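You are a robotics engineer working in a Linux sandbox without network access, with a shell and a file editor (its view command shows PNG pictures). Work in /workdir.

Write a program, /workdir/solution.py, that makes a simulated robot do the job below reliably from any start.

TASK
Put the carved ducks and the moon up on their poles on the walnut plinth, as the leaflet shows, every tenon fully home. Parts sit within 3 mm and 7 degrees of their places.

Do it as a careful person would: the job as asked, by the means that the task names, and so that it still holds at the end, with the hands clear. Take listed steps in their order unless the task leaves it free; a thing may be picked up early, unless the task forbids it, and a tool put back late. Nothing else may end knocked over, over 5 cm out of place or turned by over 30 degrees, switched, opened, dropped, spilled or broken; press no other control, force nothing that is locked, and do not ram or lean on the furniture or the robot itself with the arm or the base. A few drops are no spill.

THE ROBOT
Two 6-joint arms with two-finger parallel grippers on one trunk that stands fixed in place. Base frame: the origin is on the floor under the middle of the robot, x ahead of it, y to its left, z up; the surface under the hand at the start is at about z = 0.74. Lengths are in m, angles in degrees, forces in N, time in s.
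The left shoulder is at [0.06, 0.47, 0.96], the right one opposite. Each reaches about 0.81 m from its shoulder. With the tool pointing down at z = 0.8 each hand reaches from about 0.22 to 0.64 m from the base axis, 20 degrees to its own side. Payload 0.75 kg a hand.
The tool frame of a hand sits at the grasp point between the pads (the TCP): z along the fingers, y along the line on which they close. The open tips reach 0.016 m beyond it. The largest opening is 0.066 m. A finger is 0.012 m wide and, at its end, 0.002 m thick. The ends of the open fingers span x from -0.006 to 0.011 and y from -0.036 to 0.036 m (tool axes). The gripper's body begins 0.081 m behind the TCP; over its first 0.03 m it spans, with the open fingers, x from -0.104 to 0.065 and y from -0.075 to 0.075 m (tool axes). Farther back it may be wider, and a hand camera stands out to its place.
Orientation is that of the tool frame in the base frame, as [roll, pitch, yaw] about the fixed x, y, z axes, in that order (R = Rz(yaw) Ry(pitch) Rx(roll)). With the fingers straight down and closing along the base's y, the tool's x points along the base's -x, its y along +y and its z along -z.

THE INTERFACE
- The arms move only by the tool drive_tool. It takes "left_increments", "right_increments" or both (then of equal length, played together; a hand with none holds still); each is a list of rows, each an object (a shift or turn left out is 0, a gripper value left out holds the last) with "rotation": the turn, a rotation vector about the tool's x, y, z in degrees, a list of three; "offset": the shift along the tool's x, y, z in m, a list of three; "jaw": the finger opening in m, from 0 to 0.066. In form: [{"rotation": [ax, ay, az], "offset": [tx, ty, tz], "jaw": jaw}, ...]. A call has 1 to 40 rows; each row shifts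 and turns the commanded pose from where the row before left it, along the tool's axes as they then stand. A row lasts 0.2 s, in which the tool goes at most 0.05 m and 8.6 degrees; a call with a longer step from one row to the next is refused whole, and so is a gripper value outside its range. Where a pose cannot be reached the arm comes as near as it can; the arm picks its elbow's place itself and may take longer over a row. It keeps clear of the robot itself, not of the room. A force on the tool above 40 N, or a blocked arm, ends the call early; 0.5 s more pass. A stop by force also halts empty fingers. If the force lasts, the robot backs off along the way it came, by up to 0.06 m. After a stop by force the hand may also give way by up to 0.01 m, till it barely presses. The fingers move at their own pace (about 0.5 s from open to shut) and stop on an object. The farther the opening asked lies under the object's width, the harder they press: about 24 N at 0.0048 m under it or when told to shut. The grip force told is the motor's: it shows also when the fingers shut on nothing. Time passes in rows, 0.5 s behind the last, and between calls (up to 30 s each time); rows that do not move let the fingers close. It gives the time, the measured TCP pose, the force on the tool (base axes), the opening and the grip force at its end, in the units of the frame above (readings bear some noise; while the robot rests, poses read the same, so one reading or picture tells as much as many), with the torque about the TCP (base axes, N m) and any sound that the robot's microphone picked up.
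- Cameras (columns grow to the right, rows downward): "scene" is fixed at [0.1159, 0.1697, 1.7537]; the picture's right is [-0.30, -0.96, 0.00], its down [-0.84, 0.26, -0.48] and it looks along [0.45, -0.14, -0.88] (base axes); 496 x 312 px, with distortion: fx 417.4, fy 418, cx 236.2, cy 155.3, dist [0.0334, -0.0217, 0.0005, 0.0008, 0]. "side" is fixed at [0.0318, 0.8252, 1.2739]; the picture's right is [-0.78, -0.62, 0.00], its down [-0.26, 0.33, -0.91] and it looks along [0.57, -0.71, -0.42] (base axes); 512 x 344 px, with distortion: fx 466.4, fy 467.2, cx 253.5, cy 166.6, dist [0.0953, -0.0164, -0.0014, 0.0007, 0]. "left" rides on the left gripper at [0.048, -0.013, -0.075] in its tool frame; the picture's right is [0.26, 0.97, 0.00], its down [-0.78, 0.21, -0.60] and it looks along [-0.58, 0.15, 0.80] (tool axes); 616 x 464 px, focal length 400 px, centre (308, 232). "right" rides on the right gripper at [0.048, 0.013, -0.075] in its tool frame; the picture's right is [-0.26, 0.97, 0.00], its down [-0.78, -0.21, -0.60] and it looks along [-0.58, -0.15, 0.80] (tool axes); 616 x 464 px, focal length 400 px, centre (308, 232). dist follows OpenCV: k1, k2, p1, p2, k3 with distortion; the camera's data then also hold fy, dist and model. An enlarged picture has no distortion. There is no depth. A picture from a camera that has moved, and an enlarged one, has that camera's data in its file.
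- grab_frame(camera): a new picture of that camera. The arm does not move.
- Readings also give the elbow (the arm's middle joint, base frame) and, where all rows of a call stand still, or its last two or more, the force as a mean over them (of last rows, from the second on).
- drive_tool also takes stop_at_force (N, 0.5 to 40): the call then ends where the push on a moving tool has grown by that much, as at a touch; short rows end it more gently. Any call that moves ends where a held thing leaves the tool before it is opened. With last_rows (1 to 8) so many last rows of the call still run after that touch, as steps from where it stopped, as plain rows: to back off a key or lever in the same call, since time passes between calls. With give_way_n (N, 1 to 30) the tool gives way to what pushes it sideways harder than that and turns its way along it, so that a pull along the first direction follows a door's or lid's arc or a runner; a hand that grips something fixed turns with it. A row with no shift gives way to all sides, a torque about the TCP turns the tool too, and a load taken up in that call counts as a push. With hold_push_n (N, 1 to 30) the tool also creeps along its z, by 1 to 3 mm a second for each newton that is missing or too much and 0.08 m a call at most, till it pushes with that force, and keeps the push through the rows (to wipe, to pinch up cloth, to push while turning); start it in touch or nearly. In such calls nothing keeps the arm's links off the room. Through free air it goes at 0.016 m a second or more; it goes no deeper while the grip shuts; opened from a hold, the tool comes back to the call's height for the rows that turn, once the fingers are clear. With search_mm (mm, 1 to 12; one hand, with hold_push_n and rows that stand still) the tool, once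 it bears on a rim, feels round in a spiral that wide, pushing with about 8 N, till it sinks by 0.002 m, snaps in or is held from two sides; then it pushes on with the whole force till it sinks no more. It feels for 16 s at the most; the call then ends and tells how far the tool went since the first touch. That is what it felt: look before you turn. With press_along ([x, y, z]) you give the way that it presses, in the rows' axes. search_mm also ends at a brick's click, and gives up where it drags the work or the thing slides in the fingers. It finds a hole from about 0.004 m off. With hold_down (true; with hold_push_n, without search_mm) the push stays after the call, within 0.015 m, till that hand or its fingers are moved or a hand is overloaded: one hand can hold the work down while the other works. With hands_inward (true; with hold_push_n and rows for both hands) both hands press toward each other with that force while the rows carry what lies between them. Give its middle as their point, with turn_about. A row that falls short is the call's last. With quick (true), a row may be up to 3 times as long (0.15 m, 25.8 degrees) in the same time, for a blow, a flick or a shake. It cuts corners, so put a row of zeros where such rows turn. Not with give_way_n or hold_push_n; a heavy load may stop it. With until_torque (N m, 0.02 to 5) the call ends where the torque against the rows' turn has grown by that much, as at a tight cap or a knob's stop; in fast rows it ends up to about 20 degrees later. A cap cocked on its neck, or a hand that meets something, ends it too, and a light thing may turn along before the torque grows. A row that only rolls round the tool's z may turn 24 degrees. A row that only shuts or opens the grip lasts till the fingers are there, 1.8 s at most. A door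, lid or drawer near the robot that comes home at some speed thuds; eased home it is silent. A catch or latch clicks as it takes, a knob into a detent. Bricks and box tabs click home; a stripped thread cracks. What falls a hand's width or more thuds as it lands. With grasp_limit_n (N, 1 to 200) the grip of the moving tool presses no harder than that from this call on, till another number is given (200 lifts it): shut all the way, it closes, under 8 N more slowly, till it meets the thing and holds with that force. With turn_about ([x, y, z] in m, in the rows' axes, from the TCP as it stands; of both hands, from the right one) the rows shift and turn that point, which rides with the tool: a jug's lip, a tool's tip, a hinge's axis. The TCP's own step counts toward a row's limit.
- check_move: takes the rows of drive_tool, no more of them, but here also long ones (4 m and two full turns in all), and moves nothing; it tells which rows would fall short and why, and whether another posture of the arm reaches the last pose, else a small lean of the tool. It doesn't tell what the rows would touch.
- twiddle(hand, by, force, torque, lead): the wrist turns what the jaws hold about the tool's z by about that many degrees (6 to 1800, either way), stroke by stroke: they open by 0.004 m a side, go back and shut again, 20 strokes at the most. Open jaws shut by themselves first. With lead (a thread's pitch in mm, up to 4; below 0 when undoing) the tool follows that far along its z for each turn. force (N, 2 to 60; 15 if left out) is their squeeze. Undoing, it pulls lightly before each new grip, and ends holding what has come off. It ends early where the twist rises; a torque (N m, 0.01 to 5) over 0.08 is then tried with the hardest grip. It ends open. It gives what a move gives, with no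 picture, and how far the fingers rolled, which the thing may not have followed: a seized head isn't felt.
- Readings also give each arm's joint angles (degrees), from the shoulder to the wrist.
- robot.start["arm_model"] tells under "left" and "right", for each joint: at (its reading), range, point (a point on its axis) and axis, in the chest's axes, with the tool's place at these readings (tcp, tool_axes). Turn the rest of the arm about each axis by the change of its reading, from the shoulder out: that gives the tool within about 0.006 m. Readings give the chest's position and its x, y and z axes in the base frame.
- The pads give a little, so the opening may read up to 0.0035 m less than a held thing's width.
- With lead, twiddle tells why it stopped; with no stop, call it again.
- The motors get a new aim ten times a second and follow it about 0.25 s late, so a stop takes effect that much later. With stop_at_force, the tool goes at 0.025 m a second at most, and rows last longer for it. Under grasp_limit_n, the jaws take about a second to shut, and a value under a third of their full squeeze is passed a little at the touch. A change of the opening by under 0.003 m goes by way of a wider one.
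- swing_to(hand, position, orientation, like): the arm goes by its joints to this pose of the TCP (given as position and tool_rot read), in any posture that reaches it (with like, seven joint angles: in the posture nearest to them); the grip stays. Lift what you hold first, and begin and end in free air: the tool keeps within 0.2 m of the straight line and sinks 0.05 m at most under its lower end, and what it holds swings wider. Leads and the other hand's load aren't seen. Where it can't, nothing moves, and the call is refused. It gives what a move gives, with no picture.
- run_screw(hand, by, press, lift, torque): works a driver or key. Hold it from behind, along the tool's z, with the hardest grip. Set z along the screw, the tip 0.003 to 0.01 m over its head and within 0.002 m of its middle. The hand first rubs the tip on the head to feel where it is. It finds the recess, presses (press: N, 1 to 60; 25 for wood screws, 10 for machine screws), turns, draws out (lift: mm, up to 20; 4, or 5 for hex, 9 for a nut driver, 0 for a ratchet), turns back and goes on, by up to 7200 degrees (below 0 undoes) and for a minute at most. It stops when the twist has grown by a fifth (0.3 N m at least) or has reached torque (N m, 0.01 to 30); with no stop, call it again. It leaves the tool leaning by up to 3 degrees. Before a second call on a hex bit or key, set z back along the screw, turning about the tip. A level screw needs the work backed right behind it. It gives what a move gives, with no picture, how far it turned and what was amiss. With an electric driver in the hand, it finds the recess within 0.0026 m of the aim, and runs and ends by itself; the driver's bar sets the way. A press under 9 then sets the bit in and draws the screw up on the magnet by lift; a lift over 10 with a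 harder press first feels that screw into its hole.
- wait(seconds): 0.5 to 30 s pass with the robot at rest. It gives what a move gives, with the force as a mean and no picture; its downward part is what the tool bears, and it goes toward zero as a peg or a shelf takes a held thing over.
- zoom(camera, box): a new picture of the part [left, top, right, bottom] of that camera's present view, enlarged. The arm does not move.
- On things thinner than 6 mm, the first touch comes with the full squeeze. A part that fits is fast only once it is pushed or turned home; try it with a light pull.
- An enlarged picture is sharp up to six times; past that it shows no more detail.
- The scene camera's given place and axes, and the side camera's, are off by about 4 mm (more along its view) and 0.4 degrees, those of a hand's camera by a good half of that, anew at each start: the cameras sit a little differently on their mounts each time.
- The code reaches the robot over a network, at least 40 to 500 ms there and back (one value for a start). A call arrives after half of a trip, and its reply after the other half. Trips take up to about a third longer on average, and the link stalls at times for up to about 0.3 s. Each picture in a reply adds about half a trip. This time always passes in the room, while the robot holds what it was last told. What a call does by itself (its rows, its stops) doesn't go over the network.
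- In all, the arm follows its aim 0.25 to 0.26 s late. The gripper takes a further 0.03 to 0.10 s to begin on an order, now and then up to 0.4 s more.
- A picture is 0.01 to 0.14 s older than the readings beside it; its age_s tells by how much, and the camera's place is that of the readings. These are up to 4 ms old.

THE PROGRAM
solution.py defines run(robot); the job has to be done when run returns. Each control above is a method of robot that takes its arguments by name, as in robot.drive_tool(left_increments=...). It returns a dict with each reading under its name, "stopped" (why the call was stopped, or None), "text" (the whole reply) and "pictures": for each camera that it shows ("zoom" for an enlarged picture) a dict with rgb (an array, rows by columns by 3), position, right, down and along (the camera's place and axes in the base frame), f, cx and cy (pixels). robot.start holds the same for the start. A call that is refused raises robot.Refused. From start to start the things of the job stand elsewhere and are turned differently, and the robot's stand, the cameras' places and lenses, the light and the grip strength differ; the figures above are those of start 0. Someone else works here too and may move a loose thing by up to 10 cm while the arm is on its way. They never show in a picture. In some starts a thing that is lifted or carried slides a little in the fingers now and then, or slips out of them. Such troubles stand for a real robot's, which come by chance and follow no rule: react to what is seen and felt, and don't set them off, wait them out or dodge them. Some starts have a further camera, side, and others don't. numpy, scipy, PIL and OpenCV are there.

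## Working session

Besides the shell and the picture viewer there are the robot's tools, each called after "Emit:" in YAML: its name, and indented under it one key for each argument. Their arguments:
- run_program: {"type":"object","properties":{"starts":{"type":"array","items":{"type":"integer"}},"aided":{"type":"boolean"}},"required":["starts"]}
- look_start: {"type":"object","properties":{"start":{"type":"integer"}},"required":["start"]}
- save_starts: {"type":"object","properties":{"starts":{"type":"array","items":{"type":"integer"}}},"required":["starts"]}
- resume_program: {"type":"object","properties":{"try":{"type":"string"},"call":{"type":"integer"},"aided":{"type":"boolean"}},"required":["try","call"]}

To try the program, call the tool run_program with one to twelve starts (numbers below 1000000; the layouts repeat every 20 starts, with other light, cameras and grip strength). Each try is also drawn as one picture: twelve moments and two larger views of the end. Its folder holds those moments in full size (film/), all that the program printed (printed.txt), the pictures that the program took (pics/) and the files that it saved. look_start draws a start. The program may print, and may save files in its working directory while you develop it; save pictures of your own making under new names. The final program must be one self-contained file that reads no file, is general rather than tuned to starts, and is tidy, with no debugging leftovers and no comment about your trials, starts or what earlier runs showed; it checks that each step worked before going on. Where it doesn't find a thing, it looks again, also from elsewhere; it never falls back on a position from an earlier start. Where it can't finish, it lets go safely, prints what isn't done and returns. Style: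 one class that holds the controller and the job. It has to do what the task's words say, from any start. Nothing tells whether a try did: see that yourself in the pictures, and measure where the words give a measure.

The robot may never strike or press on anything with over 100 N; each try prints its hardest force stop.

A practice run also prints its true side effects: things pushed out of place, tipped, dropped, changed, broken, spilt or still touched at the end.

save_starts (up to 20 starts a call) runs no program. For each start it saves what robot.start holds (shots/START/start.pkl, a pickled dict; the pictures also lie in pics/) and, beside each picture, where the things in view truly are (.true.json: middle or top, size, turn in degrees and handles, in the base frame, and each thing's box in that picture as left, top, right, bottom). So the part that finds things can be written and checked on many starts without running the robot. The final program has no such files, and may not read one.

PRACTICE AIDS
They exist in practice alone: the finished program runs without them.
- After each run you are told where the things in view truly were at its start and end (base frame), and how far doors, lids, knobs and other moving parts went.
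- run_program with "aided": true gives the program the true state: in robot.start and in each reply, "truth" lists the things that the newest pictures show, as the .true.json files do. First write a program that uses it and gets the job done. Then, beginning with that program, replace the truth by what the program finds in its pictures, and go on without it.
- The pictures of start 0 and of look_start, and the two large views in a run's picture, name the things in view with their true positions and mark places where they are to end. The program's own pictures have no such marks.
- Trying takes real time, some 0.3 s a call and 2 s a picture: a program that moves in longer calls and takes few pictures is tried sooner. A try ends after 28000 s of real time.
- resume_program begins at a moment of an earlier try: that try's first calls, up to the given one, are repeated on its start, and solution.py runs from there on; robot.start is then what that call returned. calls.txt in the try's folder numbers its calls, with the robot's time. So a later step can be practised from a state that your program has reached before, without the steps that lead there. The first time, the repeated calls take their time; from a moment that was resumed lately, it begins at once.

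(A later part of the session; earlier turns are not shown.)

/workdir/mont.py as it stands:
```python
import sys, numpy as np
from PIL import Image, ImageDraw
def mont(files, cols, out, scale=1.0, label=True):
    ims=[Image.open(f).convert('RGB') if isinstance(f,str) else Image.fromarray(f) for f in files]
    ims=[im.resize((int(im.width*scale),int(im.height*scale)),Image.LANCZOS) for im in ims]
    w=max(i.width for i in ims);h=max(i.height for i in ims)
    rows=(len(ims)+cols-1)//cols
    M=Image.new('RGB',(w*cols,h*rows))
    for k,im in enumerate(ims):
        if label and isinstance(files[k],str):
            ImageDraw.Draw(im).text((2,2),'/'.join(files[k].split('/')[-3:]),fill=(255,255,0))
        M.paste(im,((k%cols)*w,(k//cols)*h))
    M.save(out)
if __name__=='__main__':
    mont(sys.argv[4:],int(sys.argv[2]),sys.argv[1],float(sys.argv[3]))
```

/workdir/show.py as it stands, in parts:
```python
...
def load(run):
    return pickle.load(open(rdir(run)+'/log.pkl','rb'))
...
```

```bash
cd /workdir && cat src/c_vision.py src/d_filter.py
```

```text
# ---------------------------------------------------------------- edges in pictures

def view_of(camera, picture):
    """A picture as brightness and two colour contrasts, all logarithmic so that shade matters little."""
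    light = np.log(cv2.GaussianBlur(picture['rgb'].astype(np.float32), (0, 0), 0.7) + 12)
    mix = np.array([[1 / 3, 1.5, 0.75], [1 / 3, -1.5, 0.75], [1 / 3, 0, -1.5]], np.float32)
    return Record(camera=camera, tones=light @ mix, f=picture['f'], centre=np.array([picture['cx'], picture['cy']]),
                  size=np.array(picture['rgb'].shape[1::-1]), maps={})


def project(view, points):
    return view.f * points[..., :2] / np.maximum(points[..., 2:], 0.01) + view.centre


def outline_of(form, relative, view):
    """The edges of a shape that would show in a view, given its pose in the camera's frame."""
    toward = unit(inverse(relative)[:3, 3] - form.middle)
    one, two = (form.first * toward).sum(1), (form.second * toward).sum(1)
    rim = one * two < 0
    sharp = form.drawn | ((form.first * form.second).sum(1) < np.cos(35 * DEG))
    points = carry(relative, form.middle)
    pixels = project(view, points)
    chosen = np.nonzero((rim | (sharp & (np.minimum(one, two) > 0.1))) & (points[:, 2] > 0.03)
                        & np.all((pixels > 4) & (pixels < view.size - 5), axis=1))[0]
    local, points, pixels, drawn = form.middle[chosen], points[chosen], pixels[chosen], form.drawn[chosen]
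    outward = unit(form.first + form.second)[chosen]
    span = (project(view, carry(relative, local + 0.01 * form.span[chosen])) - pixels) * 100
    normal = unit(span)[:, ::-1] * [1, -1]
    normal *= np.where(((project(view, carry(relative, local + outward * 1e-4)) - pixels) * normal).sum(1) < 0,
                       -1, 1)[:, None]
    length = np.linalg.norm(span, axis=1)
    return Record(local=local, pixels=pixels, span=span, normal=normal, points=points, rim=rim[chosen],
                  scale=view.f / points[:, 2], lifted=local + outward * np.where(drawn, 2, 0.15)[:, None] * MM,
                  weight=np.minimum(length / 10, 1) * np.where(rim[chosen] | drawn, 1, 0.4))


def some_of(edges, chosen):
    return Record(**{key: value[chosen] for key, value in vars(edges).items()})


def pixel_rates(edges, relative, directions):
    """How fast the edges move along picture directions with a twist of their shape."""
    slope = (directions * edges.points[:, :2]).sum(1) / edges.points[:, 2]
    rate = (np.c_[directions, -slope] * edges.scale[:, None]) @ relative[:3, :3]
    return np.c_[rate, np.cross(edges.local, rate)]


def steps_near(view, edges, reach):
    """The offsets and strengths of the four clearest steps of tone across each edge."""
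    offsets = np.arange(-reach - 1.5, reach + 1.51, 0.5)
    across = edges.pixels[:, None] + edges.normal[:, None] * offsets[:, None]
    profile = 0
    for share in (-0.4, -0.2, 0, 0.2, 0.4):
        where = (across + share * edges.span[:, None]).astype(np.float32)
        profile = profile + cv2.remap(view.tones, where, None, cv2.INTER_LINEAR, borderMode=cv2.BORDER_REPLICATE) / 5
    step = np.linalg.norm(profile[:, 4:] - profile[:, :-4], axis=2)
    before, here, after = step[:, :-2], step[:, 1:-1], step[:, 2:]
    peak = np.where((here >= before) & (here > after), here, 0)
    exact = offsets[3:-3] + np.clip((before - after) / np.minimum(before - 2 * here + after, -1e-6), -1, 1) / 4
    best = np.argsort(-peak, axis=1)[:, :4]
    strength = np.take_along_axis(peak, best, 1)
    strength = np.clip((strength - 0.03) / 0.15, 0, 1) * np.sqrt(strength / (strength[:, :1] + 1e-9))
    return np.take_along_axis(exact, best, 1), strength


def edge_maps(view, shrink):
    """For eight directions, how much better than chance an edge fits at each place of the shrunk picture."""
    if shrink not in view.maps:
        tones = cv2.resize(view.tones, None, fx=1 / shrink, fy=1 / shrink, interpolation=cv2.INTER_AREA)
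        across, down = cv2.Sobel(tones, -1, 1, 0) / 4, cv2.Sobel(tones, -1, 0, 1) / 4
        size = np.sqrt((across ** 2 + down ** 2).sum(2)) + 1e-6
        maps = []
        for angle in np.arange(8) * np.pi / 8:
            part = np.linalg.norm(across * np.cos(angle) + down * np.sin(angle), axis=2)
            fit = (np.minimum(part / 0.25, 1) * (part / size) ** 8).astype(np.float32)
            maps.append(cv2.GaussianBlur(cv2.dilate(fit, np.ones((3, 3))), (0, 0), 1.0))
        view.maps[shrink] = np.array(maps) - 0.8 * cv2.GaussianBlur(np.mean(maps, 0), (0, 0), 4)
    return view.maps[shrink]


def shift_scores(view, shrink, pixels, normals, weights, reach):
    """The mean fit of edges for each shift of up to reach cells."""
    key = (shrink, reach)
    if key not in view.maps:
        padded = np.pad(edge_maps(view, shrink), ((0, 0), (reach, reach), (reach, reach)))
        view.maps[key] = sliding_window_view(padded, (2 * reach + 1,) * 2, axis=(1, 2))
    windows = view.maps[key]
    columns, rows = np.clip(np.round((pixels + 0.5) / shrink - 0.5), 0, np.array(windows.shape[2:0:-1]) - 1).T
    direction = np.round(np.arctan2(normals[:, 1], normals[:, 0]) * 8 / np.pi).astype(int) % 8
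    return np.tensordot((weights / weights.sum()).astype(np.float32),
                        windows[direction, rows.astype(int), columns.astype(int)], 1)


class Unfinished(Exception):
    pass


JOINT_PLAY = np.array([0.3, 0.4, 0.5, 0.7, 0.7, 0.7]) * DEG
FRICTION = np.array([0.3, 0.7, 0.35, 0.2, 0.15, 0.05]) * DEG
SEEN = 0.45


class DuckJob:
    """The controller and the job."""

    def __init__(self, robot):
        self.robot = robot
        self.reply = robot.start
        self.frames = {}
        self.state, self.cov = np.zeros(0), np.zeros((0, 0))
        self.chance = np.random.default_rng(0)
        self.lenses = {camera: view_of(camera, picture) for camera, picture in robot.start['pictures'].items()}
        self.wrists = {hand: wrist_shape(hand) for hand in HANDS}
        self.link = shape([box((-38, 38), (-42, 42), (-30, 320))], step=20)
        self.slab = shape([box((-400, 900), (-900, 900), (-50, 0))], step=300)
        self.fences = []
        self.angles = {hand: self.joints(hand) for hand in HANDS}
        self.sag = {hand: np.array([0, -0.3, -0.15, 0, 0, 0]) * DEG for hand in HANDS}
        self.aim = dict(self.angles)
        self.add('table', None, pose(None, UP * TABLE_HEIGHT), spread([0, 0, 2], 0))
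        for camera, picture in robot.start['pictures'].items():
            if camera in HANDS:
                self.add(f'{camera} offsets', None, pose(), np.eye(6) * (2.3 * DEG) ** 2)
                self.add(f'{camera} play', None, pose(), np.diag(JOINT_PLAY ** 2))
                self.add(camera, None, pose(), spread(0, 0))
                self.add(f'{camera} camera', camera, inverse(self.reading(camera)) @ camera_pose(picture),
                         spread([1.4, 1.4, 3], 0.25))
            else:
                self.add(f'{camera} camera', None, camera_pose(picture), spread([3, 3, 6], 0.35))

    # ------------------------------------------------------------ the filter: a tree of uncertain frames

    def add(self, name, parent, base, cov, form=None):
        size = len(self.state)
        self.frames[name] = Record(parent=parent, base=base, form=form, at=slice(size, size + 6))
        self.state, self.cov = np.r_[self.state, np.zeros(6)], np.pad(self.cov, (0, 6))
        self.cov[size:, size:] = cov

    def reset(self, name, parent, base, cov):
        """Forgets what was known about where a thing is."""
        frame = self.frames[name]
        frame.parent, frame.base = parent, base
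        self.state[frame.at], self.cov[frame.at], self.cov[:, frame.at] = 0, 0, 0
        self.cov[frame.at, frame.at] = cov

    def loosen(self, name, millimetres, degrees):
        at = self.frames[name].at
        self.cov[at, at] += spread(millimetres, degrees)

    def attach(self, name, parent):
        """From now on the thing goes with this parent."""
        frame, change = self.frames[name], np.eye(len(self.state))
        change[frame.at] = self.rates_between(name, parent, self.state)
        frame.base, frame.parent = inverse(self.place(parent)) @ self.place(name), parent
        self.state[frame.at], self.cov = 0, change @ self.cov @ change.T

    def reading(self, hand):
        rotation = Rotation.from_euler('xyz', self.reply[f'{hand}_tool_rot'], degrees=True)
        return pose(rotation.as_matrix(), self.reply[f'{hand}_position'])

    def joints(self, hand):
        """The joint readings, made finer by the reading of the tool's pose."""
        rough = np.delete(self.reply[f'{hand}_joint angles'], 2) * DEG
        links = arm_links(hand, rough)
        rates = adjoint(inverse(links.tool)) @ links.axes
        trust = np.r_[[1 / (0.05 * MM)] * 3, [1 / (0.03 * DEG)] * 3]
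        miss = twist_of(inverse(links.tool) @ self.reading(hand))
        return rough + np.linalg.lstsq(np.r_[rates * trust[:, None], np.eye(6) / (0.05 * DEG)],
                                       np.r_[miss * trust, np.zeros(6)], rcond=None)[0]

    def joint_error(self, hand, state):
        return state[self.frames[f'{hand} offsets'].at] + state[self.frames[f'{hand} play'].at]

    def arm(self, hand, state):
        return arm_links(hand, self.angles[hand] + self.joint_error(hand, state))

    def place(self, name, state=None):
        """The pose of a frame in the base frame."""
        if name is None:
            return pose()
        state, frame = self.state if state is None else state, self.frames[name]
        below = self.arm(name, state).tool if name in HANDS else self.place(frame.parent, state)
        return below @ frame.base @ nudge(state[frame.at])

    def rates(self, name, state):
        """The twist of a frame, in the base frame, for each change of the state."""
        if name is None:
            return np.zeros((6, len(state)))
        rates = self.rates(self.frames[name].parent, state)
        if name in HANDS:
            rates[:, self.frames[f'{name} offsets'].at] = self.arm(name, state).axes
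            rates[:, self.frames[f'{name} play'].at] = self.arm(name, state).axes
        rates[:, self.frames[name].at] = adjoint(self.place(name, state))
        return rates

    def rates_between(self, name, other, state):
        return adjoint(inverse(self.place(name, state))) @ (self.rates(name, state) - self.rates(other, state))

    def doubt(self, name, other):
        """The covariance of a frame's pose against another, along its own axes."""
        rates = self.rates_between(name, other, self.state)
        return rates @ self.cov @ rates.T

    def take_in(self, reply):
        """Keeps the readings; the farther an arm has gone, the less is known of its play."""
        self.reply = reply
        for hand in HANDS:
            before, self.angles[hand] = self.angles[hand], self.joints(hand)
            gone = np.abs(self.angles[hand] - before)
            kept = np.exp(-(gone.sum() / (150 * DEG) + 0.1 * np.minimum(gone / DEG, 1)))
            at = self.frames[f'{hand} play'].at
            self.state[at] *= kept
            self.cov[at] *= kept[:, None]
            self.cov[:, at] *= kept
            self.cov[at, at] += np.diag((1 - kept ** 2) * JOINT_PLAY ** 2)
        return reply

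    def things(self):
        return [name for name, frame in self.frames.items() if frame.form]

    def holder(self, name):
        """The hand that carries a thing, or None."""
        return name if name is None or name in HANDS else self.holder(self.frames[name].parent)

    def opening(self, hand):
        return self.reply[f'{hand}_grip_width']

    # ------------------------------------------------------------ seeing

    def screens(self, camera, state):
        """All that may hide an edge from a camera, as shape, pose and margin."""
        found = [(self.frames[name].form, self.place(name, state), 0) for name in self.things()]
        for hand in HANDS:
            links, width = self.arm(hand, state), round(self.opening(hand) / MM * 2) / 2
            found += [(finger_shape(width), links.tool, (0.5 if hand == camera else 1.5) * MM),
                      (knuckle_shape(width), links.tool, 1.5 * MM)]
            if hand != camera:
                found += [(self.wrists[hand], links.tool, 6 * MM), (self.link, links.fore, 0),
                          (self.link, links.upper, 0)]
        return found

    def edges_of(self, view, names, state, least=3):
        """The visible edges of some things; a hand's name stands for its fingertips."""
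        camera = self.place(f'{view.camera} camera', state)
        found, places = {}, {name: self.place(name, state) for name in names}
        for name in names:
            form = finger_shape(round(self.opening(name) / MM, 1)) if name in HANDS else self.frames[name].form
            edges = outline_of(form, inverse(camera) @ places[name], view)
            found[name] = some_of(edges, edges.rim & (edges.local[:, 2] > -0.025)) if name in HANDS else edges
        points = np.vstack([carry(places[name], found[name].lifted) for name in names])
        shown = np.ones(len(points), bool)
        for form, where, margin in [] if view.camera in names else self.screens(view.camera, state):
            back = inverse(where)
            shown[shown] = ~hidden_by(form, carry(back, camera[:3, 3]), carry(back, points[shown]), margin)
        parts = np.split(shown, np.cumsum([len(found[name].weight) for name in names]))
        found = {name: some_of(found[name], part) for name, part in zip(names, parts)}
        return {name: edges for name, edges in found.items() if edges.weight.sum() > least}

    def guesses(self, view, names, count=3):
        """States, within what the filter allows, at which the things' edges meet the picture's best."""
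        camera, found = f'{view.camera} camera', self.edges_of(view, names, self.state)
        if not found:
            return []
        anchor = max(found, key=lambda name: found[name].weight.sum())
        relative = inverse(self.place(camera)) @ self.place(anchor)
        edges = Record(**{key: np.concatenate([vars(part)[key] for part in found.values()])
                          for key in vars(found[anchor])})
        edges = some_of(edges, np.argsort(-edges.weight * self.chance.uniform(0.3, 1, len(edges.weight)))[:220])
        edges.local = carry(inverse(relative), edges.points)
        rates = self.rates_between(anchor, camera, self.state)
        cov = rates @ self.cov @ rates.T + spread(0.02, 0.02)
        moves = np.stack([pixel_rates(edges, relative, np.tile(way, (len(edges.weight), 1))) for way in np.eye(2)], 1)
        shift = moves.mean(0)
        shift_cov = shift @ cov @ shift.T
        widest = 3.5 * np.sqrt(np.linalg.eigvalsh(shift_cov)[-1])
        gain = cov @ shift.T @ np.linalg.inv(shift_cov)
        rest = cov - gain @ shift @ cov
        warp = np.sqrt(max(np.einsum('nai,ij,naj->', moves, rest, moves) / len(moves), 0))
        if widest < 3 and warp < 1:
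            return [self.state]
        shrink = int(np.clip(max(widest / 30, warp / 4) + 0.5, 1, 4))
        reach = int(min(widest / shrink + 2, 50))
        cells = np.moveaxis(np.mgrid[-reach:reach + 1, -reach:reach + 1][::-1], 0, 2) * shrink
        penalty = 0.004 * np.einsum('yxi,ij,yxj->yx', cells, np.linalg.inv(shift_cov + np.eye(2)), cells)
        draws = self.chance.multivariate_normal(np.zeros(6), rest, int(np.clip(8 * (warp / shrink) ** 2, 1, 150)),
                                                check_valid='ignore')
        draws[0] = 0
        ranked = []
        for twist in draws:
            pixels = project(view, carry(relative @ nudge(twist), edges.local))
            scores = shift_scores(view, shrink, pixels, edges.normal, edges.weight, reach) - penalty
            for _ in range(2):
                row, column = np.unravel_index(scores.argmax(), scores.shape)
                ranked.append((scores[row, column], twist + gain @ cells[row, column], pixels + cells[row, column]))
                scores[max(row - 4, 0):row + 5, max(column - 4, 0):column + 5] = -1
        ranked.sort(key=lambda entry: -entry[0])
        picked = []
        for score, twist, pixels in ranked:
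            if len(picked) < count and score > 0.75 * ranked[0][0] and all(
                    np.abs(pixels - other).mean() > 2 * shrink for _, other in picked):
                picked.append((twist, pixels))
        return [self.state + self.cov @ rates.T @ np.linalg.solve(cov, twist) for twist, _ in picked]

    def refine(self, view, names, state, widths=(4, 2, 1, 0.6)):
        """The filter's update by one picture, found by drawing the edges ever closer to its steps."""
        camera, size = f'{view.camera} camera', len(state)
        information, fit, pulled = np.zeros((size, size)), {}, np.zeros(size)
        for width in widths:
            terms, start = {}, state
            for name, edges in self.edges_of(view, names, state).items():
                relative = inverse(self.place(camera, state)) @ self.place(name, state)
                sigma = np.hypot(width, 0.15 * MM * np.median(edges.scale))
                terms[name] = (edges, sigma, np.c_[pixel_rates(edges, relative, edges.normal), edges.rim],
                               self.rates_between(name, camera, state), *steps_near(view, edges, int(3 * sigma + 3)))
            swell = dict.fromkeys(terms, 0.0)
            for _ in range(4):
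                information, pull, fit = np.zeros((size, size)), np.zeros(size), {}
                for name, (edges, sigma, slopes, rates, offsets, strengths) in terms.items():
                    miss = offsets - (slopes @ np.r_[rates @ (state - start), swell[name]])[:, None]
                    likely = strengths * np.exp(-0.5 * (miss / sigma) ** 2)
                    total = likely.sum(1)
                    matched = edges.weight * total / (total + 0.1)
                    fit[name] = Record(seen=edges.weight.sum(), share=matched.sum() / edges.weight.sum())
                    weighted = slopes.T * matched / (2 * sigma ** 2)
                    normal, right = weighted @ slopes, weighted @ ((likely * offsets).sum(1) / (total + 1e-12))
                    normal[6, 6] += 1 / (0.2 ** 2 + (0.06 * MM * np.median(edges.scale)) ** 2)
                    reduced = normal[:6, :6] - np.outer(normal[6, :6], normal[6, :6]) / normal[6, 6]
                    soften = np.linalg.inv(np.eye(6) + reduced @ spread(0.08, 0.08))
                    swell[name] = (right[6] - normal[6, :6] @ rates @ (state - start)) / normal[6, 6]
                    information += rates.T @ soften @ reduced @ rates
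                    pull += rates.T @ soften @ (right[:6] - normal[6, :6] * right[6] / normal[6, 6])
                pulled = np.linalg.solve(np.eye(size) + information @ self.cov,
                                         pull + information @ (start - self.state))
                state = self.state + self.cov @ pulled
        seen = sum(part.seen for part in fit.values())
        share = sum(part.seen * part.share for part in fit.values()) / max(seen, 1)
        return Record(state=state, information=information, fit=fit, share=share,
                      score=(share - 0.3) * seen - 0.25 * pulled @ self.cov @ pulled)

    def measure(self, view, names):
        """Updates the filter with things that move together; tells how well each one in view fits."""
        tries = [self.refine(view, names, state) for state in self.guesses(view, names)]
        if not tries:
            return {}
        best = max(tries, key=lambda result: result.score)
        good = [name for name, part in best.fit.items() if part.share > SEEN]
        if good and best.score > 0:
            final = self.refine(view, good, best.state, (0.6,))
            cov = np.linalg.solve(np.eye(len(self.state)) + self.cov @ final.information, self.cov)
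            self.state, self.cov = final.state, (cov + cov.T) / 2
        return {name: part.share * (best.score > 0) for name, part in best.fit.items()}

    def study(self, view):
        """Measures all that a picture shows: first what stands, then what the hands carry."""
        shares = {}
        for holder in (None, *HANDS):
            names = [name for name in self.things() if self.holder(name) == holder]
            shares.update(self.measure(view, names) if names else {})
        return shares

    def picture(self, camera, around=None, radius=0.1):
        """A new view, enlarged as far as a ball around a point allows."""
        lens = self.lenses[camera]
        corner, size = np.zeros(2), lens.size
        if around is not None:
            point = carry(inverse(self.place(f'{camera} camera')), around)
            size = lens.size * np.clip(2 * radius * lens.f / max(point[2], 0.03) / lens.size[1], 1 / 6, 1)
            corner = np.clip(project(lens, point) - size / 2, 0, lens.size - size)
        reply = self.robot.zoom(camera=camera, box=[int(value) for value in np.r_[corner, corner + size]])
        return view_of(camera, reply['pictures']['zoom'])

    def sweep(self, view, name, places, stride):
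        """Of the given level poses, each shifted by up to half a stride, those that fit the view, best first."""
        camera, form, ranked = self.place(f'{view.camera} camera'), self.frames[name].form, []
        for where in places:
            relative = inverse(camera) @ where
            edges = outline_of(form, relative, view)
            edges = some_of(edges, ~hidden_by(form, inverse(relative)[:3, 3], edges.lifted, 0))
            if edges.weight.sum() < 3:
                continue
            edges = some_of(edges, slice(None, None, len(edges.weight) // 130 + 1))
            middle = edges.points.mean(0)
            half = 0.55 * stride * view.f / middle[2]
            shrink = int(np.clip(half / 20 + 0.5, 1, 4))
            reach = int(half / shrink / 4 + 1) * 4
            scores = shift_scores(view, shrink, edges.pixels, edges.normal, edges.weight, reach)
            cell = np.array(np.unravel_index(scores.argmax(), scores.shape)[::-1]) - reach
            ray = camera[:3, :3] @ (middle / middle[2] + np.r_[cell * shrink / view.f, 0])
            old = carry(camera, middle)
            new = camera[:3, 3] + ray * (old[2] - camera[2, 3]) / ray[2]
            ranked.append((scores.max() * min(len(edges.weight) / 60, 1), shifted(where, new - old)))
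        taken = [carry(self.place(other), self.frames[other].form.centre) for other in self.things()
                 if other != name and self.frames[other].parent == 'table']
        for _, where in sorted(ranked, key=lambda entry: -entry[0]):
            middle = carry(where, form.centre)
            if all(np.linalg.norm(middle - other) > 0.4 * form.radius for other in taken):
                taken.append(middle)
                yield where

    def locate(self, view, name, places, stride):
        """Searches a view for a thing that stands upright, and has a closer look at each likely place."""
        frame, table = self.frames[name], inverse(self.place('table'))
        before = (frame.parent, frame.base, self.state.copy(), self.cov.copy())
        size = np.ptp(frame.form.corners, axis=0)
        for where in islice(self.sweep(view, name, places, stride), 8):
            self.reset(name, 'table', table @ where, spread([8, 8, 0.5], [0.1, 0.1, 4]))
            closer = self.picture(view.camera, carry(where, UP * size[2] / 2), size.max() / 2 + 0.02)
            if self.measure(closer, [name]).get(name, 0) > SEEN + 0.1:
                return True
            frame.parent, frame.base, self.state, self.cov = *before[:2], before[2].copy(), before[3].copy()
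        return False
```

```bash
cd /workdir && cat src/e_motion.py src/e_plan.py src/f_job.py && cat lab.py && cat solution.py
```

```text
    # ------------------------------------------------------------ moving

    def drive(self, hand, stations, jaw=None, pace=1.0, **options):
        """Takes the arm's aim through some sets of joint angles; tells whether it ran without a stop."""
        path = [self.aim[hand]]
        for end in stations:
            start, change = path[-1], np.abs(end - path[-1])
            count = int(max(change @ [0.8, 0.8, 0.5, 0.2, 0.2, 0] / 0.04, change.sum() / (8 * DEG)) / pace) + 1
            path += [start + (end - start) * share for share in np.arange(1, count + 1) / count]
        tools = [arm_links(hand, joints).tool for joints in path]
        steps = [inverse(a) @ b for a, b in zip(tools, tools[1:])]
        rows = [{'offset': step[:3, 3].tolist(), 'rotation': (turn_of(step) / DEG).tolist()} for step in steps]
        if jaw is not None:
            rows[0]['jaw'] = jaw
        for first in range(0, len(rows), 40):
            self.take_in(self.robot.drive_tool(**{f'{hand}_increments': rows[first:first + 40]}, **options))
            self.aim[hand] = path[min(first + 40, len(rows))]
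            if self.reply['stopped']:
                self.aim[hand] = self.angles[hand] + self.sag[hand]
                return False
        return True

    def follow(self, hand, stations, **options):
        """Takes the arm itself through some joint readings: the aim leads by what sag and friction take."""
        aims, start, lead = [], self.angles[hand], None
        for end in stations:
            friction = FRICTION * np.clip((end - start) / (0.03 * DEG), -1, 1)
            if lead is None or np.abs(self.sag[hand] + friction - lead).max() > 0.1 * DEG:
                aims.append(start + self.sag[hand] + friction)
            start, lead = end, self.sag[hand] + friction
            aims.append(end + lead)
        return self.drive(hand, aims, **options)

    def solve(self, hand, tool, like=None):
        """The joint readings at which the hand truly has this pose, nearest to the given ones."""
        like, error = self.angles[hand] if like is None else like, self.joint_error(hand, self.state)
        return min((joints - error for joints in postures(hand, tool)), default=None,
                   key=lambda joints: np.abs(joints - like).sum())

    def trace(self, hand, tools, like=None):
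        """The joint readings along a list of poses."""
        stations = []
        for tool in tools:
            like = self.solve(hand, tool, like)
            if like is None:
                raise Unfinished('a place is out of reach')
            stations.append(like)
        return stations

    def glide(self, hand, tool, step=0.01, **options):
        return self.follow(hand, self.trace(hand, line(self.place(hand), tool, step)), **options)

    def settle(self, hand, tool, way, tolerance=0.6 * MM, tries=3):
        """Comes to a pose with every joint already turning as the next move, along way, will need."""
        wanted, onward = self.trace(hand, [tool, shifted(tool, way * 5 * MM)])
        sense = np.where(onward - wanted > -0.01 * DEG, 1, -1)
        for attempt in range(tries):
            back = wanted - sense * 0.3 * DEG
            self.follow(hand, [back, back + sense * 0.15 * DEG, wanted])
            self.sag[hand] = self.sag[hand] + (0.9 if attempt == 0 else 0.6) * (wanted - self.angles[hand])
            miss = twist_of(inverse(tool) @ self.place(hand))
            if np.linalg.norm(miss * [1, 1, 1, 0.05, 0.05, 0.05]) < tolerance:
                break

    def relax(self, hand):
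        """Takes the strain off the joints, so that the arm does not creep."""
        self.drive(hand, [self.angles[hand] + self.sag[hand]])

    def set_jaws(self, hand, width, **options):
        self.drive(hand, [self.aim[hand]], jaw=width, **options)

    def look(self, cameras, around=None, radius=0.06):
        """Takes the pictures first and then studies them; tells the best fit of each thing."""
        self.take_in(self.robot.wait(seconds=0.5))
        views = [self.picture(camera, None if self.near(camera, around) else around, radius)
                 for camera in cameras if camera in self.lenses]
        shares = {}
        for view in views:
            for name, share in self.study(view).items():
                shares[name] = max(share, shares.get(name, 0))
        return shares

    def near(self, camera, point):
        return point is None or np.linalg.norm(self.place(f'{camera} camera')[:3, 3] - point) < 0.2

    # ------------------------------------------------------------ keeping clear

    def limbs(self, hand, joints, opening=None):
        """The shapes of an arm at these joint readings, with their poses."""
        links = arm_links(hand, joints + self.joint_error(hand, self.state))
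        width = round((self.opening(hand) if opening is None else opening) / MM)
        return [(finger_shape(width), links.tool), (knuckle_shape(width), links.tool),
                (self.wrists[hand], links.tool), (self.link, links.fore)]

    def load(self, hand):
        """The shapes that a hand carries, with their poses in its frame."""
        return [(self.frames[name].form, inverse(self.place(hand)) @ self.place(name))
                for name in self.things() if self.holder(name) == hand]

    def obstacles(self, hand, but=(), with_other_arm=True):
        """All that a hand must keep off; the leaflet and the cloths lie within the fences."""
        found = [(self.slab, self.place('table'))] + self.fences
        found += [(self.frames[name].form, self.place(name)) for name in self.things()
                  if name not in but and self.holder(name) != hand]
        return found + (self.limbs(OTHER[hand], self.angles[OTHER[hand]]) if with_other_arm else [])

    def travel(self, hand, goal):
        """Goes to a set of joint readings by a way that keeps off everything."""
        obstacles, load, start = self.obstacles(hand), self.load(hand), self.angles[hand]

        def room(joints):
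            limbs = self.limbs(hand, joints)
            return gap_between(limbs + [(form, limbs[0][1] @ where) for form, where in load], obstacles)

        ends = [(arm_links(hand, joints).tool, room(joints)) for joints in (start, goal)]

        def free(a, b):
            count = int(np.abs(b - a) @ [0.8, 0.8, 0.5, 0.2, 0.2, 0.1] / 0.025) + 2
            for share in self.chance.permutation(np.arange(1, count + 1) / count):
                joints = a + (b - a) * share
                position = arm_links(hand, joints).tool[:3, 3]
                if room(joints) < min(0.025, *(gap - MM + 0.1 * np.linalg.norm(position - tool[:3, 3])
                                               for tool, gap in ends)):
                    return False
            return True

        def detour(tool, joints, size):
            back = unit(shoulder_of(hand) - tool[:3, 3]) * self.chance.uniform(0, 0.7)
            offset = size * (UP + back + self.chance.normal(0, 0.25, 3) - tool[:3, 2] * self.chance.uniform(0, 0.7))
            return min(postures(hand, shifted(tool, offset)), default=joints, key=lambda q: np.abs(q - joints).sum())

        for attempt in range(80):
            size = min(0.03 * attempt, self.chance.uniform(0.06, 0.25))
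            way = [start, detour(ends[0][0], start, size), detour(ends[1][0], goal, size), goal]
            if all(free(a, b) for a, b in zip(way, way[1:])):
                return self.follow(hand, way[1:] if attempt else [goal])
        raise Unfinished(f'no free way was found for the {hand} arm')

    def park(self, hand):
        self.travel(hand, self.solve(hand, pose(attitude(0, 10), [0.27, -0.47 * HANDS[hand], 1.03]), UP_RIGHT))

    def watch(self, hand, target, names, rise=30, distance=0.25, avoid=None):
        """Brings a hand's camera to where it best sees some things around a point."""
        mount, options = self.frames[f'{hand} camera'].base, []
        sight = unit(np.array([0, -0.36, 1]))
        for heading, tilt, roll in product(range(-135, 136, 15), range(-15, 106, 15), (0, 180)):
            rotation = attitude(heading, tilt, 0, roll)
            ray = rotation @ mount[:3, :3] @ sight
            steep = np.arcsin(-ray[2]) / DEG
            for far in distance * np.array([1, 1.3, 1.6, 2.0]) if abs(steep - rise) < 25 else ():
                joints = self.solve(hand, pose(rotation, target - rotation @ carry(mount, sight * far)))
                if joints is not None and ease_of(joints) > 0:
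                    cost = (abs(steep - rise) / 40 + np.log(far / distance)
                            + 0.1 * np.abs(joints - self.angles[hand]).sum() + (avoid is not None and ray @ avoid))
                    options.append((cost, joints))
        obstacles, here, ranked = self.obstacles(hand), self.angles[hand], []
        for cost, joints in sorted(options, key=lambda option: option[0]):
            if gap_between(self.limbs(hand, joints), obstacles, 0.05) >= 0.05:
                self.angles[hand] = joints
                found = self.edges_of(self.lenses[hand], names, self.state, 0)
                self.angles[hand] = here
                shown = [np.sum(np.linalg.norm(carry(self.place(name), edges.local) - target, axis=1) < 0.04)
                         for name, edges in found.items()]
                ranked.append((cost - np.sum(np.log(np.r_[shown, np.zeros(len(names) - len(shown))] + 2)), joints))
                if len(ranked) == 25:
                    break
        if ranked:
            self.travel(hand, min(ranked, key=lambda option: option[0])[1])

    # ------------------------------------------------------------ the survey

    def survey(self):
        """Finds plinth, rack and board, and with them the parts."""
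        for hand in HANDS:
            self.measure(self.picture(hand), [hand])
            self.park(hand)
        view = self.picture('scene', [0.55, 0.12, TABLE_HEIGHT], 0.42)
        places = [spot(x, y, TABLE_HEIGHT / MM, yaw)
                  for x, y, yaw in product((400, 550, 700), range(-450, 601, 150), range(-120, -59, 6))]
        for name, form in (('plinth', plinth_shape()), ('board', board_shape()), ('rack', rack_shape())):
            self.add(name, 'table', spot(z=-500), spread(0, 0), form)
            if not self.locate(view, name, places, 0.15):
                raise Unfinished(f'the {name} was not found')
        for name, slot in RACK_SLOTS.items():
            form = pole_shape(POLE_LENGTHS[name]) if name in POLE_LENGTHS else moon_shape()
            self.add(name, 'rack', spot(*slot, RACK_TOP), spread([0.4, 0.4, 0.1], [0.4, 0.4, 1]), form)
        for wood, row in zip(('black', 'pale', 'cherry', 'walnut'), BOARD_ROWS):
            self.add(f'{wood} body', 'board', spot(-44.8, row, MAT_TOP), spread([1, 1, 0.1], [0.3, 0.3, 1.5]), body_shape())
        for wood, row in zip(('pale', 'cherry', 'walnut', 'black'), BOARD_ROWS):
            self.add(f'{wood} head', 'board', spot(50, row, RAIL_TOP), spread([0.4, 0.4, 0.1], [0.6, 0.6, 1.5]), head_shape())
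        for camera in self.lenses:
            for name in ('plinth', 'board', 'rack') if camera not in HANDS else ():
                self.study(self.picture(camera, self.place(name)[:3, 3] + UP * 0.03, 0.15))


def grip(point, heading, tilt, lean=0, roll=0, depth=6):
    """The tool's pose in a part's frame, with the middle of the pads on a point of the part."""
    rotation = attitude(heading, tilt, lean, roll)
    return pose(rotation, (np.array(point) - rotation @ [3.5, 0, depth]) * MM)

"development harness: logs pictures, overlays and filter snapshots"
import sys,os,pickle,time,copy
from core import *
import core
from dbg import overlay
np.set_printoptions(precision=2,suppress=True,linewidth=200)
U=np.array([1000,1000,1000,1/DEG,1/DEG,1/DEG])
class Tap:
    def __init__(s,robot): s.robot=robot; s.start=robot.start; s.Refused=robot.Refused; s.n=0; s.pic=None; s.truth=robot.start.get('truth'); s.texts=open('replies.txt','w')
    def __getattr__(s,name):
        def f(**kw):
            r=getattr(s.robot,name)(**kw); s.n+=1
            if name=='zoom': s.pic=r['pictures']['zoom']
            else: s.texts.write(f"#{s.n} {name} {[(k,v) for k,v in kw.items() if 'incr' not in k]}\n{r['text']}\n"); s.texts.flush()
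            if r.get('truth'): s.truth=r['truth']
            return r
        return f
class Lab(DuckJob):
    quiet=True
    def __init__(s,robot):
        s.k=0; s.t0=time.time(); s.notes=open('notes.txt','w'); os.makedirs('ov',exist_ok=True); os.makedirs('snap',exist_ok=True)
        super().__init__(Tap(robot))
    def note(s,*a): print(f'[{s.robot.n}]',*a,file=s.notes,flush=True)
    def say(s,*a): s.note(*a); print(f'[{s.robot.n}]',*a)
    def snapshot(s):
        return dict(frames={n:(f.parent,f.base.copy(),f.at) for n,f in s.frames.items()},state=s.state.copy(),cov=s.cov.copy(),reply={k:v for k,v in s.reply.items() if k not in('pictures','arm_model','truth')},angles=dict(s.angles),aim=dict(s.aim))
    def picture(s,*a,**k):
        v=super().picture(*a,**k); v.pic=s.robot.pic; v.k=s.k; s.k+=1; v.n=s.robot.n; return v
    def study(s,view,*a,**k):
        before=s.snapshot(); t=time.time(); r=super().study(view,*a,**k); t=time.time()-t
        s.note(f'pic {view.k} {view.camera} f{view.f:.0f} {t:.1f}s',' '.join(f"{n.replace(' ','_')}:{v:.2f}" for n,v in r.items()))
        im=overlay(s,view,view.pic['rgb'],text=f'{view.k} [{view.n}] {view.camera}')
        cv2.imwrite(f'ov/{view.k:03d}.jpg',im[...,::-1],[1,92])
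        pickle.dump(dict(before=before,after=s.snapshot(),camera=view.camera,pic=dict(view.pic,rgb=cv2.imencode('.png',view.pic['rgb'])[1]),shares=r),open(f'snap/{view.k:03d}.pkl','wb'))
        return r
    def measure(s,view,names):
        r=super().measure(view,names)
        if len(names)==1 and not s.holder(names[0]) in HANDS or names[0] in HANDS: s.note('measure',view.k,view.camera,{n:round(float(v),2) for n,v in r.items()})
        return r
    def take_in(s,reply):
        r=super().take_in(reply); s.data=getattr(s,'data',[]); return r
    def drive(s,h,*a,**k):
        ok=super().drive(h,*a,**k); r=s.reply
        s.data.append(dict(n=s.robot.n,h=h,aim=s.aim[h],q=s.angles[h],F=r[h+'_contact_force'],T=r[h+'_torque'],ok=ok,k=k,w=r[h+'_grip_width'],t=r['time_s']))
        pickle.dump(s.data,open('data.pkl','wb'))
        if not ok: s.say('STOP',r['stopped'])
        snd=[l for l in r['text'].split('\n') if 'sound' in l or 'heard' in l or 'microph' in l]
        if snd: s.say(snd)
        return ok
    def ft(s,h): return np.array(s.reply[h+'_contact_force']),np.array(s.reply[h+'_torque']),s.opening(h)*1000,s.reply[h+'_finger_force']
    def tw(s,a,b): return twist_of(inverse(s.place(b) if isinstance(b,str) else b)@(s.place(a) if isinstance(a,str) else a))*U
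    def sd(s,a,b): return np.sqrt(np.abs(np.diag(s.doubt(a,b))))*U
import sys; sys.path.insert(0,'/workdir')
from lab import *
def run(robot):
    j=Lab(robot); h='left'; j.survey(); n='shortest pole'; P=lambda n:j.place(n); at=lambda n,z=0:carry(P(n),UP*z*MM)
    cam=lambda h:j.frames[h+' camera'].base
    j.watch('right',at('plinth',40),['plinth'],50,0.3); j.look(['right']); j.park('right')
    j.watch(h,at('rack',30),['rack'],50); j.look([h])
    G=grip((0,0,27),90,45); goal=lambda b=0:P(n)@G@pose(None,[0,0,-b*MM])
    j.set_jaws(h,0.04)
    j.travel(h,j.solve(h,goal(60),UP_RIGHT)); j.glide(h,goal(40)); way=goal()[:3,2]
    j.settle(h,goal(30),way,0.002); j.look([h]); j.say('pre',j.tw(h,goal(30)),j.sd(h,n))
    j.glide(h,goal(5)); j.settle(h,goal(),way); j.look([h,'side'],at(n,20)); j.say('at',j.tw(h,goal()),j.sd(h,n))
    j.settle(h,goal(),way); j.relax(h); j.say('at',j.tw(h,goal()),j.ft(h))
    j.set_jaws(h,0); j.say('shut',j.tw(h,goal()),j.ft(h)); j.loosen(n,0.5,1); j.look([h,'side'],at(n,20),0.04); j.say('in rack',j.tw(n,'rack'),j.tw(h,goal()))
    j.attach(n,h); T0=P(h)
    for z in(2,5,9,14,20,30):
        j.glide(h,shifted(T0,UP*z*MM)); j.say('lift',z,j.tw(n,'rack'),j.ft(h))
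    j.loosen(n,2,3); j.look([h,'side','scene'],at(n,20),0.05); j.say('grip',j.tw(h,goal()),j.sd(h,n))
    seat=lambda:P('plinth')@spot(-72,-29,37); tool=lambda z:seat()@spot(z=z)@inverse(P(n))@P(h)
    j.glide(h,shifted(P(h),UP*0.05)); j.travel(h,j.solve(h,tool(40))); j.watch('right',seat()[:3,3]+UP*.02,['plinth',n],25); j.look(['right']); j.look([h,'right'],seat()[:3,3]+UP*.03,0.08); j.glide(h,tool(22))
    for k in range(2):
        j.settle(h,tool(17),-UP); j.relax(h); j.look(['right',h,'side','scene'],seat()[:3,3]+UP*.02,0.05); j.say('hover',j.tw(n,seat()),j.sd(n,'plinth'))
    j.settle(h,tool(17),-UP,0.0005,4); j.say('hover',j.tw(n,seat()),j.ft(h))
    T0=tool(17); st=j.trace(h,[shifted(T0,-UP*z*MM) for z in range(0,61,4)]); lead=j.aim[h]-st[0]
    for k,q in enumerate(st[1:]):
        j.drive(h,[q+lead],pace=0.1); j.say('down',17-4*k-4,j.tw(n,seat()),j.ft(h))
        if k in(4,9,14):
            j.loosen(n,1,1); j.loosen('plinth',[.3,.3,0],[0,0,.1]); j.look(['right',h,'side'],seat()[:3,3]+UP*.02,0.05); j.say('seen',j.tw(n,seat()),j.tw(h,goal()))
    j.relax(h); j.say('relax',j.tw(n,seat()),j.ft(h)); T0=P(h)
    for z in(2,5,9,14,20):
        j.glide(h,shifted(T0,UP*z*MM)); j.say('pull',z,j.tw(n,seat()),j.ft(h))
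        if j.tw(n,seat())[2]>6: break
    j.loosen(n,2,1); j.look(['right','side'],seat()[:3,3]+UP*.02,0.05); j.say('seen',j.tw(n,seat()),j.tw(h,goal()))
    j.relax(h); j.attach(n,'plinth'); j.set_jaws(h,0.04); j.glide(h,goal(40)); j.loosen(n,[.3,.3,4],1); j.look(['right','side'],seat()[:3,3]+UP*.02,0.05); j.say('end',j.tw(n,seat()))
```

```bash
cd /workdir; cat sand.py dry.py ov.py dbg.py; ls; ls runs runs/013
```

```text
"offline sandbox: an ideal robot with the true layout"
import pickle,time
from core import *
import shapes as SH
from views import truth_of
np.set_printoptions(precision=2,suppress=True,linewidth=200)
class Sand(DuckJob):
    def __init__(s,st):
        super().__init__(Record(start=pickle.load(open(f'/workdir/shots/{st}/start.pkl','rb')))); s.G=SH.groups(truth_of(st)); s.survey()
    def locate(s,view,name,*a,**k):
        if name in s.G: s.reset(name,'table',inverse(s.place('table'))@s.G[name],spread(0,0))
        return True
    def picture(s,camera,*a,**k): return s.lenses[camera]
    def measure(s,view,names): return {n:.9 for n in names}
    def look(s,*a,**k): return {n:.9 for n in s.things()}
    def follow(s,hand,stations,**k): s.angles[hand]=s.aim[hand]=stations[-1]; return True
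    def drive(s,hand,stations,jaw=None,**k):
        if jaw is not None: s.reply[hand+'_grip_width']=jaw
        return True
"dry run of solution.py on the sandbox"
import sys,os,sand,lab,core,numpy as np
class Dry(sand.Sand):
    def __init__(s,robot): s.first=True; super().__init__(int(sys.argv[1]) if len(sys.argv)>1 else 0)
    def survey(s):
        if s.first: s.first=False; super().survey()
    def say(s,*a): pass
    note=say
    def ft(s,h): return 0
    tw=lab.Lab.tw; sd=lab.Lab.sd
lab.Lab=Dry
import runpy; runpy.run_path('solution.py')['run'](None); print('dry ok')
"python3 ov.py RUN[_start] COLS SCALE ids  (id with r suffix = raw picture) -> tmp/a.png"
import sys,cv2,pickle,numpy as np
from show import rdir; from mont import mont
def snap(run,k):
    d=pickle.load(open(f'{rdir(run)}/snap/{int(k):03d}.pkl','rb')); d['pic']['rgb']=cv2.imdecode(d['pic']['rgb'],1); return d
if __name__=='__main__':
    ims=[]
    for k in sys.argv[4:]:
        if k.endswith('r'): ims.append((255*(snap(sys.argv[1],k[:-1])['pic']['rgb']/255.)**.75).astype(np.uint8))
        else: ims.append(cv2.imread(f'{rdir(sys.argv[1])}/ov/{int(k):03d}.jpg')[...,::-1].copy())
    mont(ims,int(sys.argv[2]),'tmp/a.png',float(sys.argv[3]))
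import numpy as np, cv2
def overlay(job,view,rgb,names=None,scale=1,gamma=0.75,state=None,text=''):
    im=cv2.resize((255*(rgb/255.)**gamma).astype(np.uint8),None,fx=scale,fy=scale,interpolation=cv2.INTER_CUBIC)
    for n,S in job.edges_of(view,names or job.things(),job.state if state is None else state).items():
        for uv,t,s in zip(S.pixels,S.span*0.22,S.rim):
            c=(uv+0.5)*scale-0.5
            cv2.line(im,tuple(int(v) for v in (c-t*scale)*8),tuple(int(v) for v in(c+t*scale)*8),(0,255,0) if s else (255,0,255),1,cv2.LINE_AA,3)
    if text: cv2.putText(im,text,(4,14),0,0.45,(0,0,0),3); cv2.putText(im,text,(4,14),0,0.45,(255,255,0))
    return im
__pycache__
b2.py
bundle.py
core.py
dbg.py
dev.py
dry.py
eng.py
fing.py
fing2.py
grip.py
grip6.py
jerr.py
kin.py
lab.py
mk.sh
mont.py
ov.py
params.json
pics
plan1.py
rect.py
runs
sand.py
shapes.py
shots
show.py
solution.py
src
start0
t1.py
t2.py
tmp
views.py
runs:
002_start0
003_start0
004_start0
005_start13
005_start6
005_start8
006_start8
007_start8
008_start0
009_start0
010_start0
011_start3
012_start0
013_start0ls: cannot access 'runs/013': No such file or directory
```

View /workdir/start0/pics/000_scene.png

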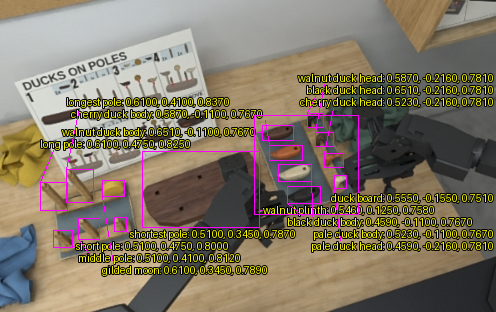

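View /workdir/start0/pics/000_side.png

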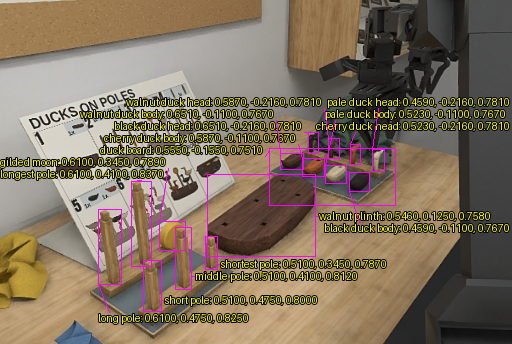

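```bash
cd /workdir && head -5 runs/013_start0/calls.txt; tail -3 runs/013_start0/calls.txt; tail -3 runs/013_start0/notes.txt | cut -c1-200; cat show.py | head -12; python3 - <<'E'
import json,glob,numpy as np
d={}
for st in range(20):
    for f in glob.glob(f'shots/{st}/pics/*.true.json'):
        T=json.load(open(f))
        for t in (T if isinstance(T,list) else T.get('things',T)):
            d.setdefault(t['name'],{})[st]=t
for n,v in d.items():
    if any(k in n for k in('pole','duck b','head','moon','plinth')): continue
    ks=[k for k in next(iter(v.values())) if k not in('name','box')]
    print(n,len(v),ks)
    for k in ks:
        try:
            a=np.array([t[k] for t in v.values()],float); print('  ',k,a.min(0).round(3),a.max(0).round(3))
        except Exception as e: print('  ',k,next(iter(v.values()))[k])
E
```

```text
1 0.2 s zoom
2 9.6 s drive_tool
3 13.8 s drive_tool
4 14.2 s zoom
5 23.7 s drive_tool
132 260.0 s wait
133 260.3 s zoom
134 260.7 s zoom
[134] pic 45 right f1426 1.0s plinth:0.00 rack:0.00 shortest_pole:0.00
[134] pic 46 side f2780 0.6s plinth:0.00 shortest_pole:0.00
[134] end [ 2.45 21.72 12.4   8.34 -2.38  2.43]
import sys,pickle,numpy as np,cv2,glob
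from mont import mont
def rdir(run):
    a=str(run).split('_'); return sorted(glob.glob(f'runs/{int(a[0]):03d}_start'+(a[1] if len(a)>1 else '*')))[0]
def load(run):
    return pickle.load(open(rdir(run)+'/log.pkl','rb'))
if __name__=='__main__':
    L=load(sys.argv[1]); ims=[]
    for k in sys.argv[4:]:
        im=L[int(k)]['rgb'].copy(); cv2.putText(im,k+' '+L[int(k)]['tag'],(4,14),0,0.5,(255,255,0)); ims.append(im)
    mont(ims,int(sys.argv[2]),'tmp/a.png',float(sys.argv[3]))
blue duster 2 ['centre', 'corners', 'top_z']
   centre [0.483 0.624 0.755] [0.484 0.624 0.755]
   corners [[0.41  0.666 0.742]
 [0.404 0.574 0.761]
 [0.595 0.562 0.747]
 [0.59  0.72  0.741]] [[0.41  0.666 0.742]
 [0.404 0.574 0.761]
 [0.596 0.562 0.747]
 [0.59  0.72  0.741]]
   top_z 0.794 0.794
green t-shirt 3 ['centre', 'corners', 'top_z']
   centre [ 0.608 -0.36   0.784] [ 0.608 -0.36   0.784]
   corners [[ 0.46  -0.295  0.747]
 [ 0.507 -0.445  0.742]
 [ 0.683 -0.423  0.801]
 [ 0.679 -0.27   0.743]] [[ 0.46  -0.295  0.747]
 [ 0.507 -0.445  0.742]
 [ 0.683 -0.423  0.801]
 [ 0.679 -0.27   0.743]]
   top_z 0.884 0.884
```

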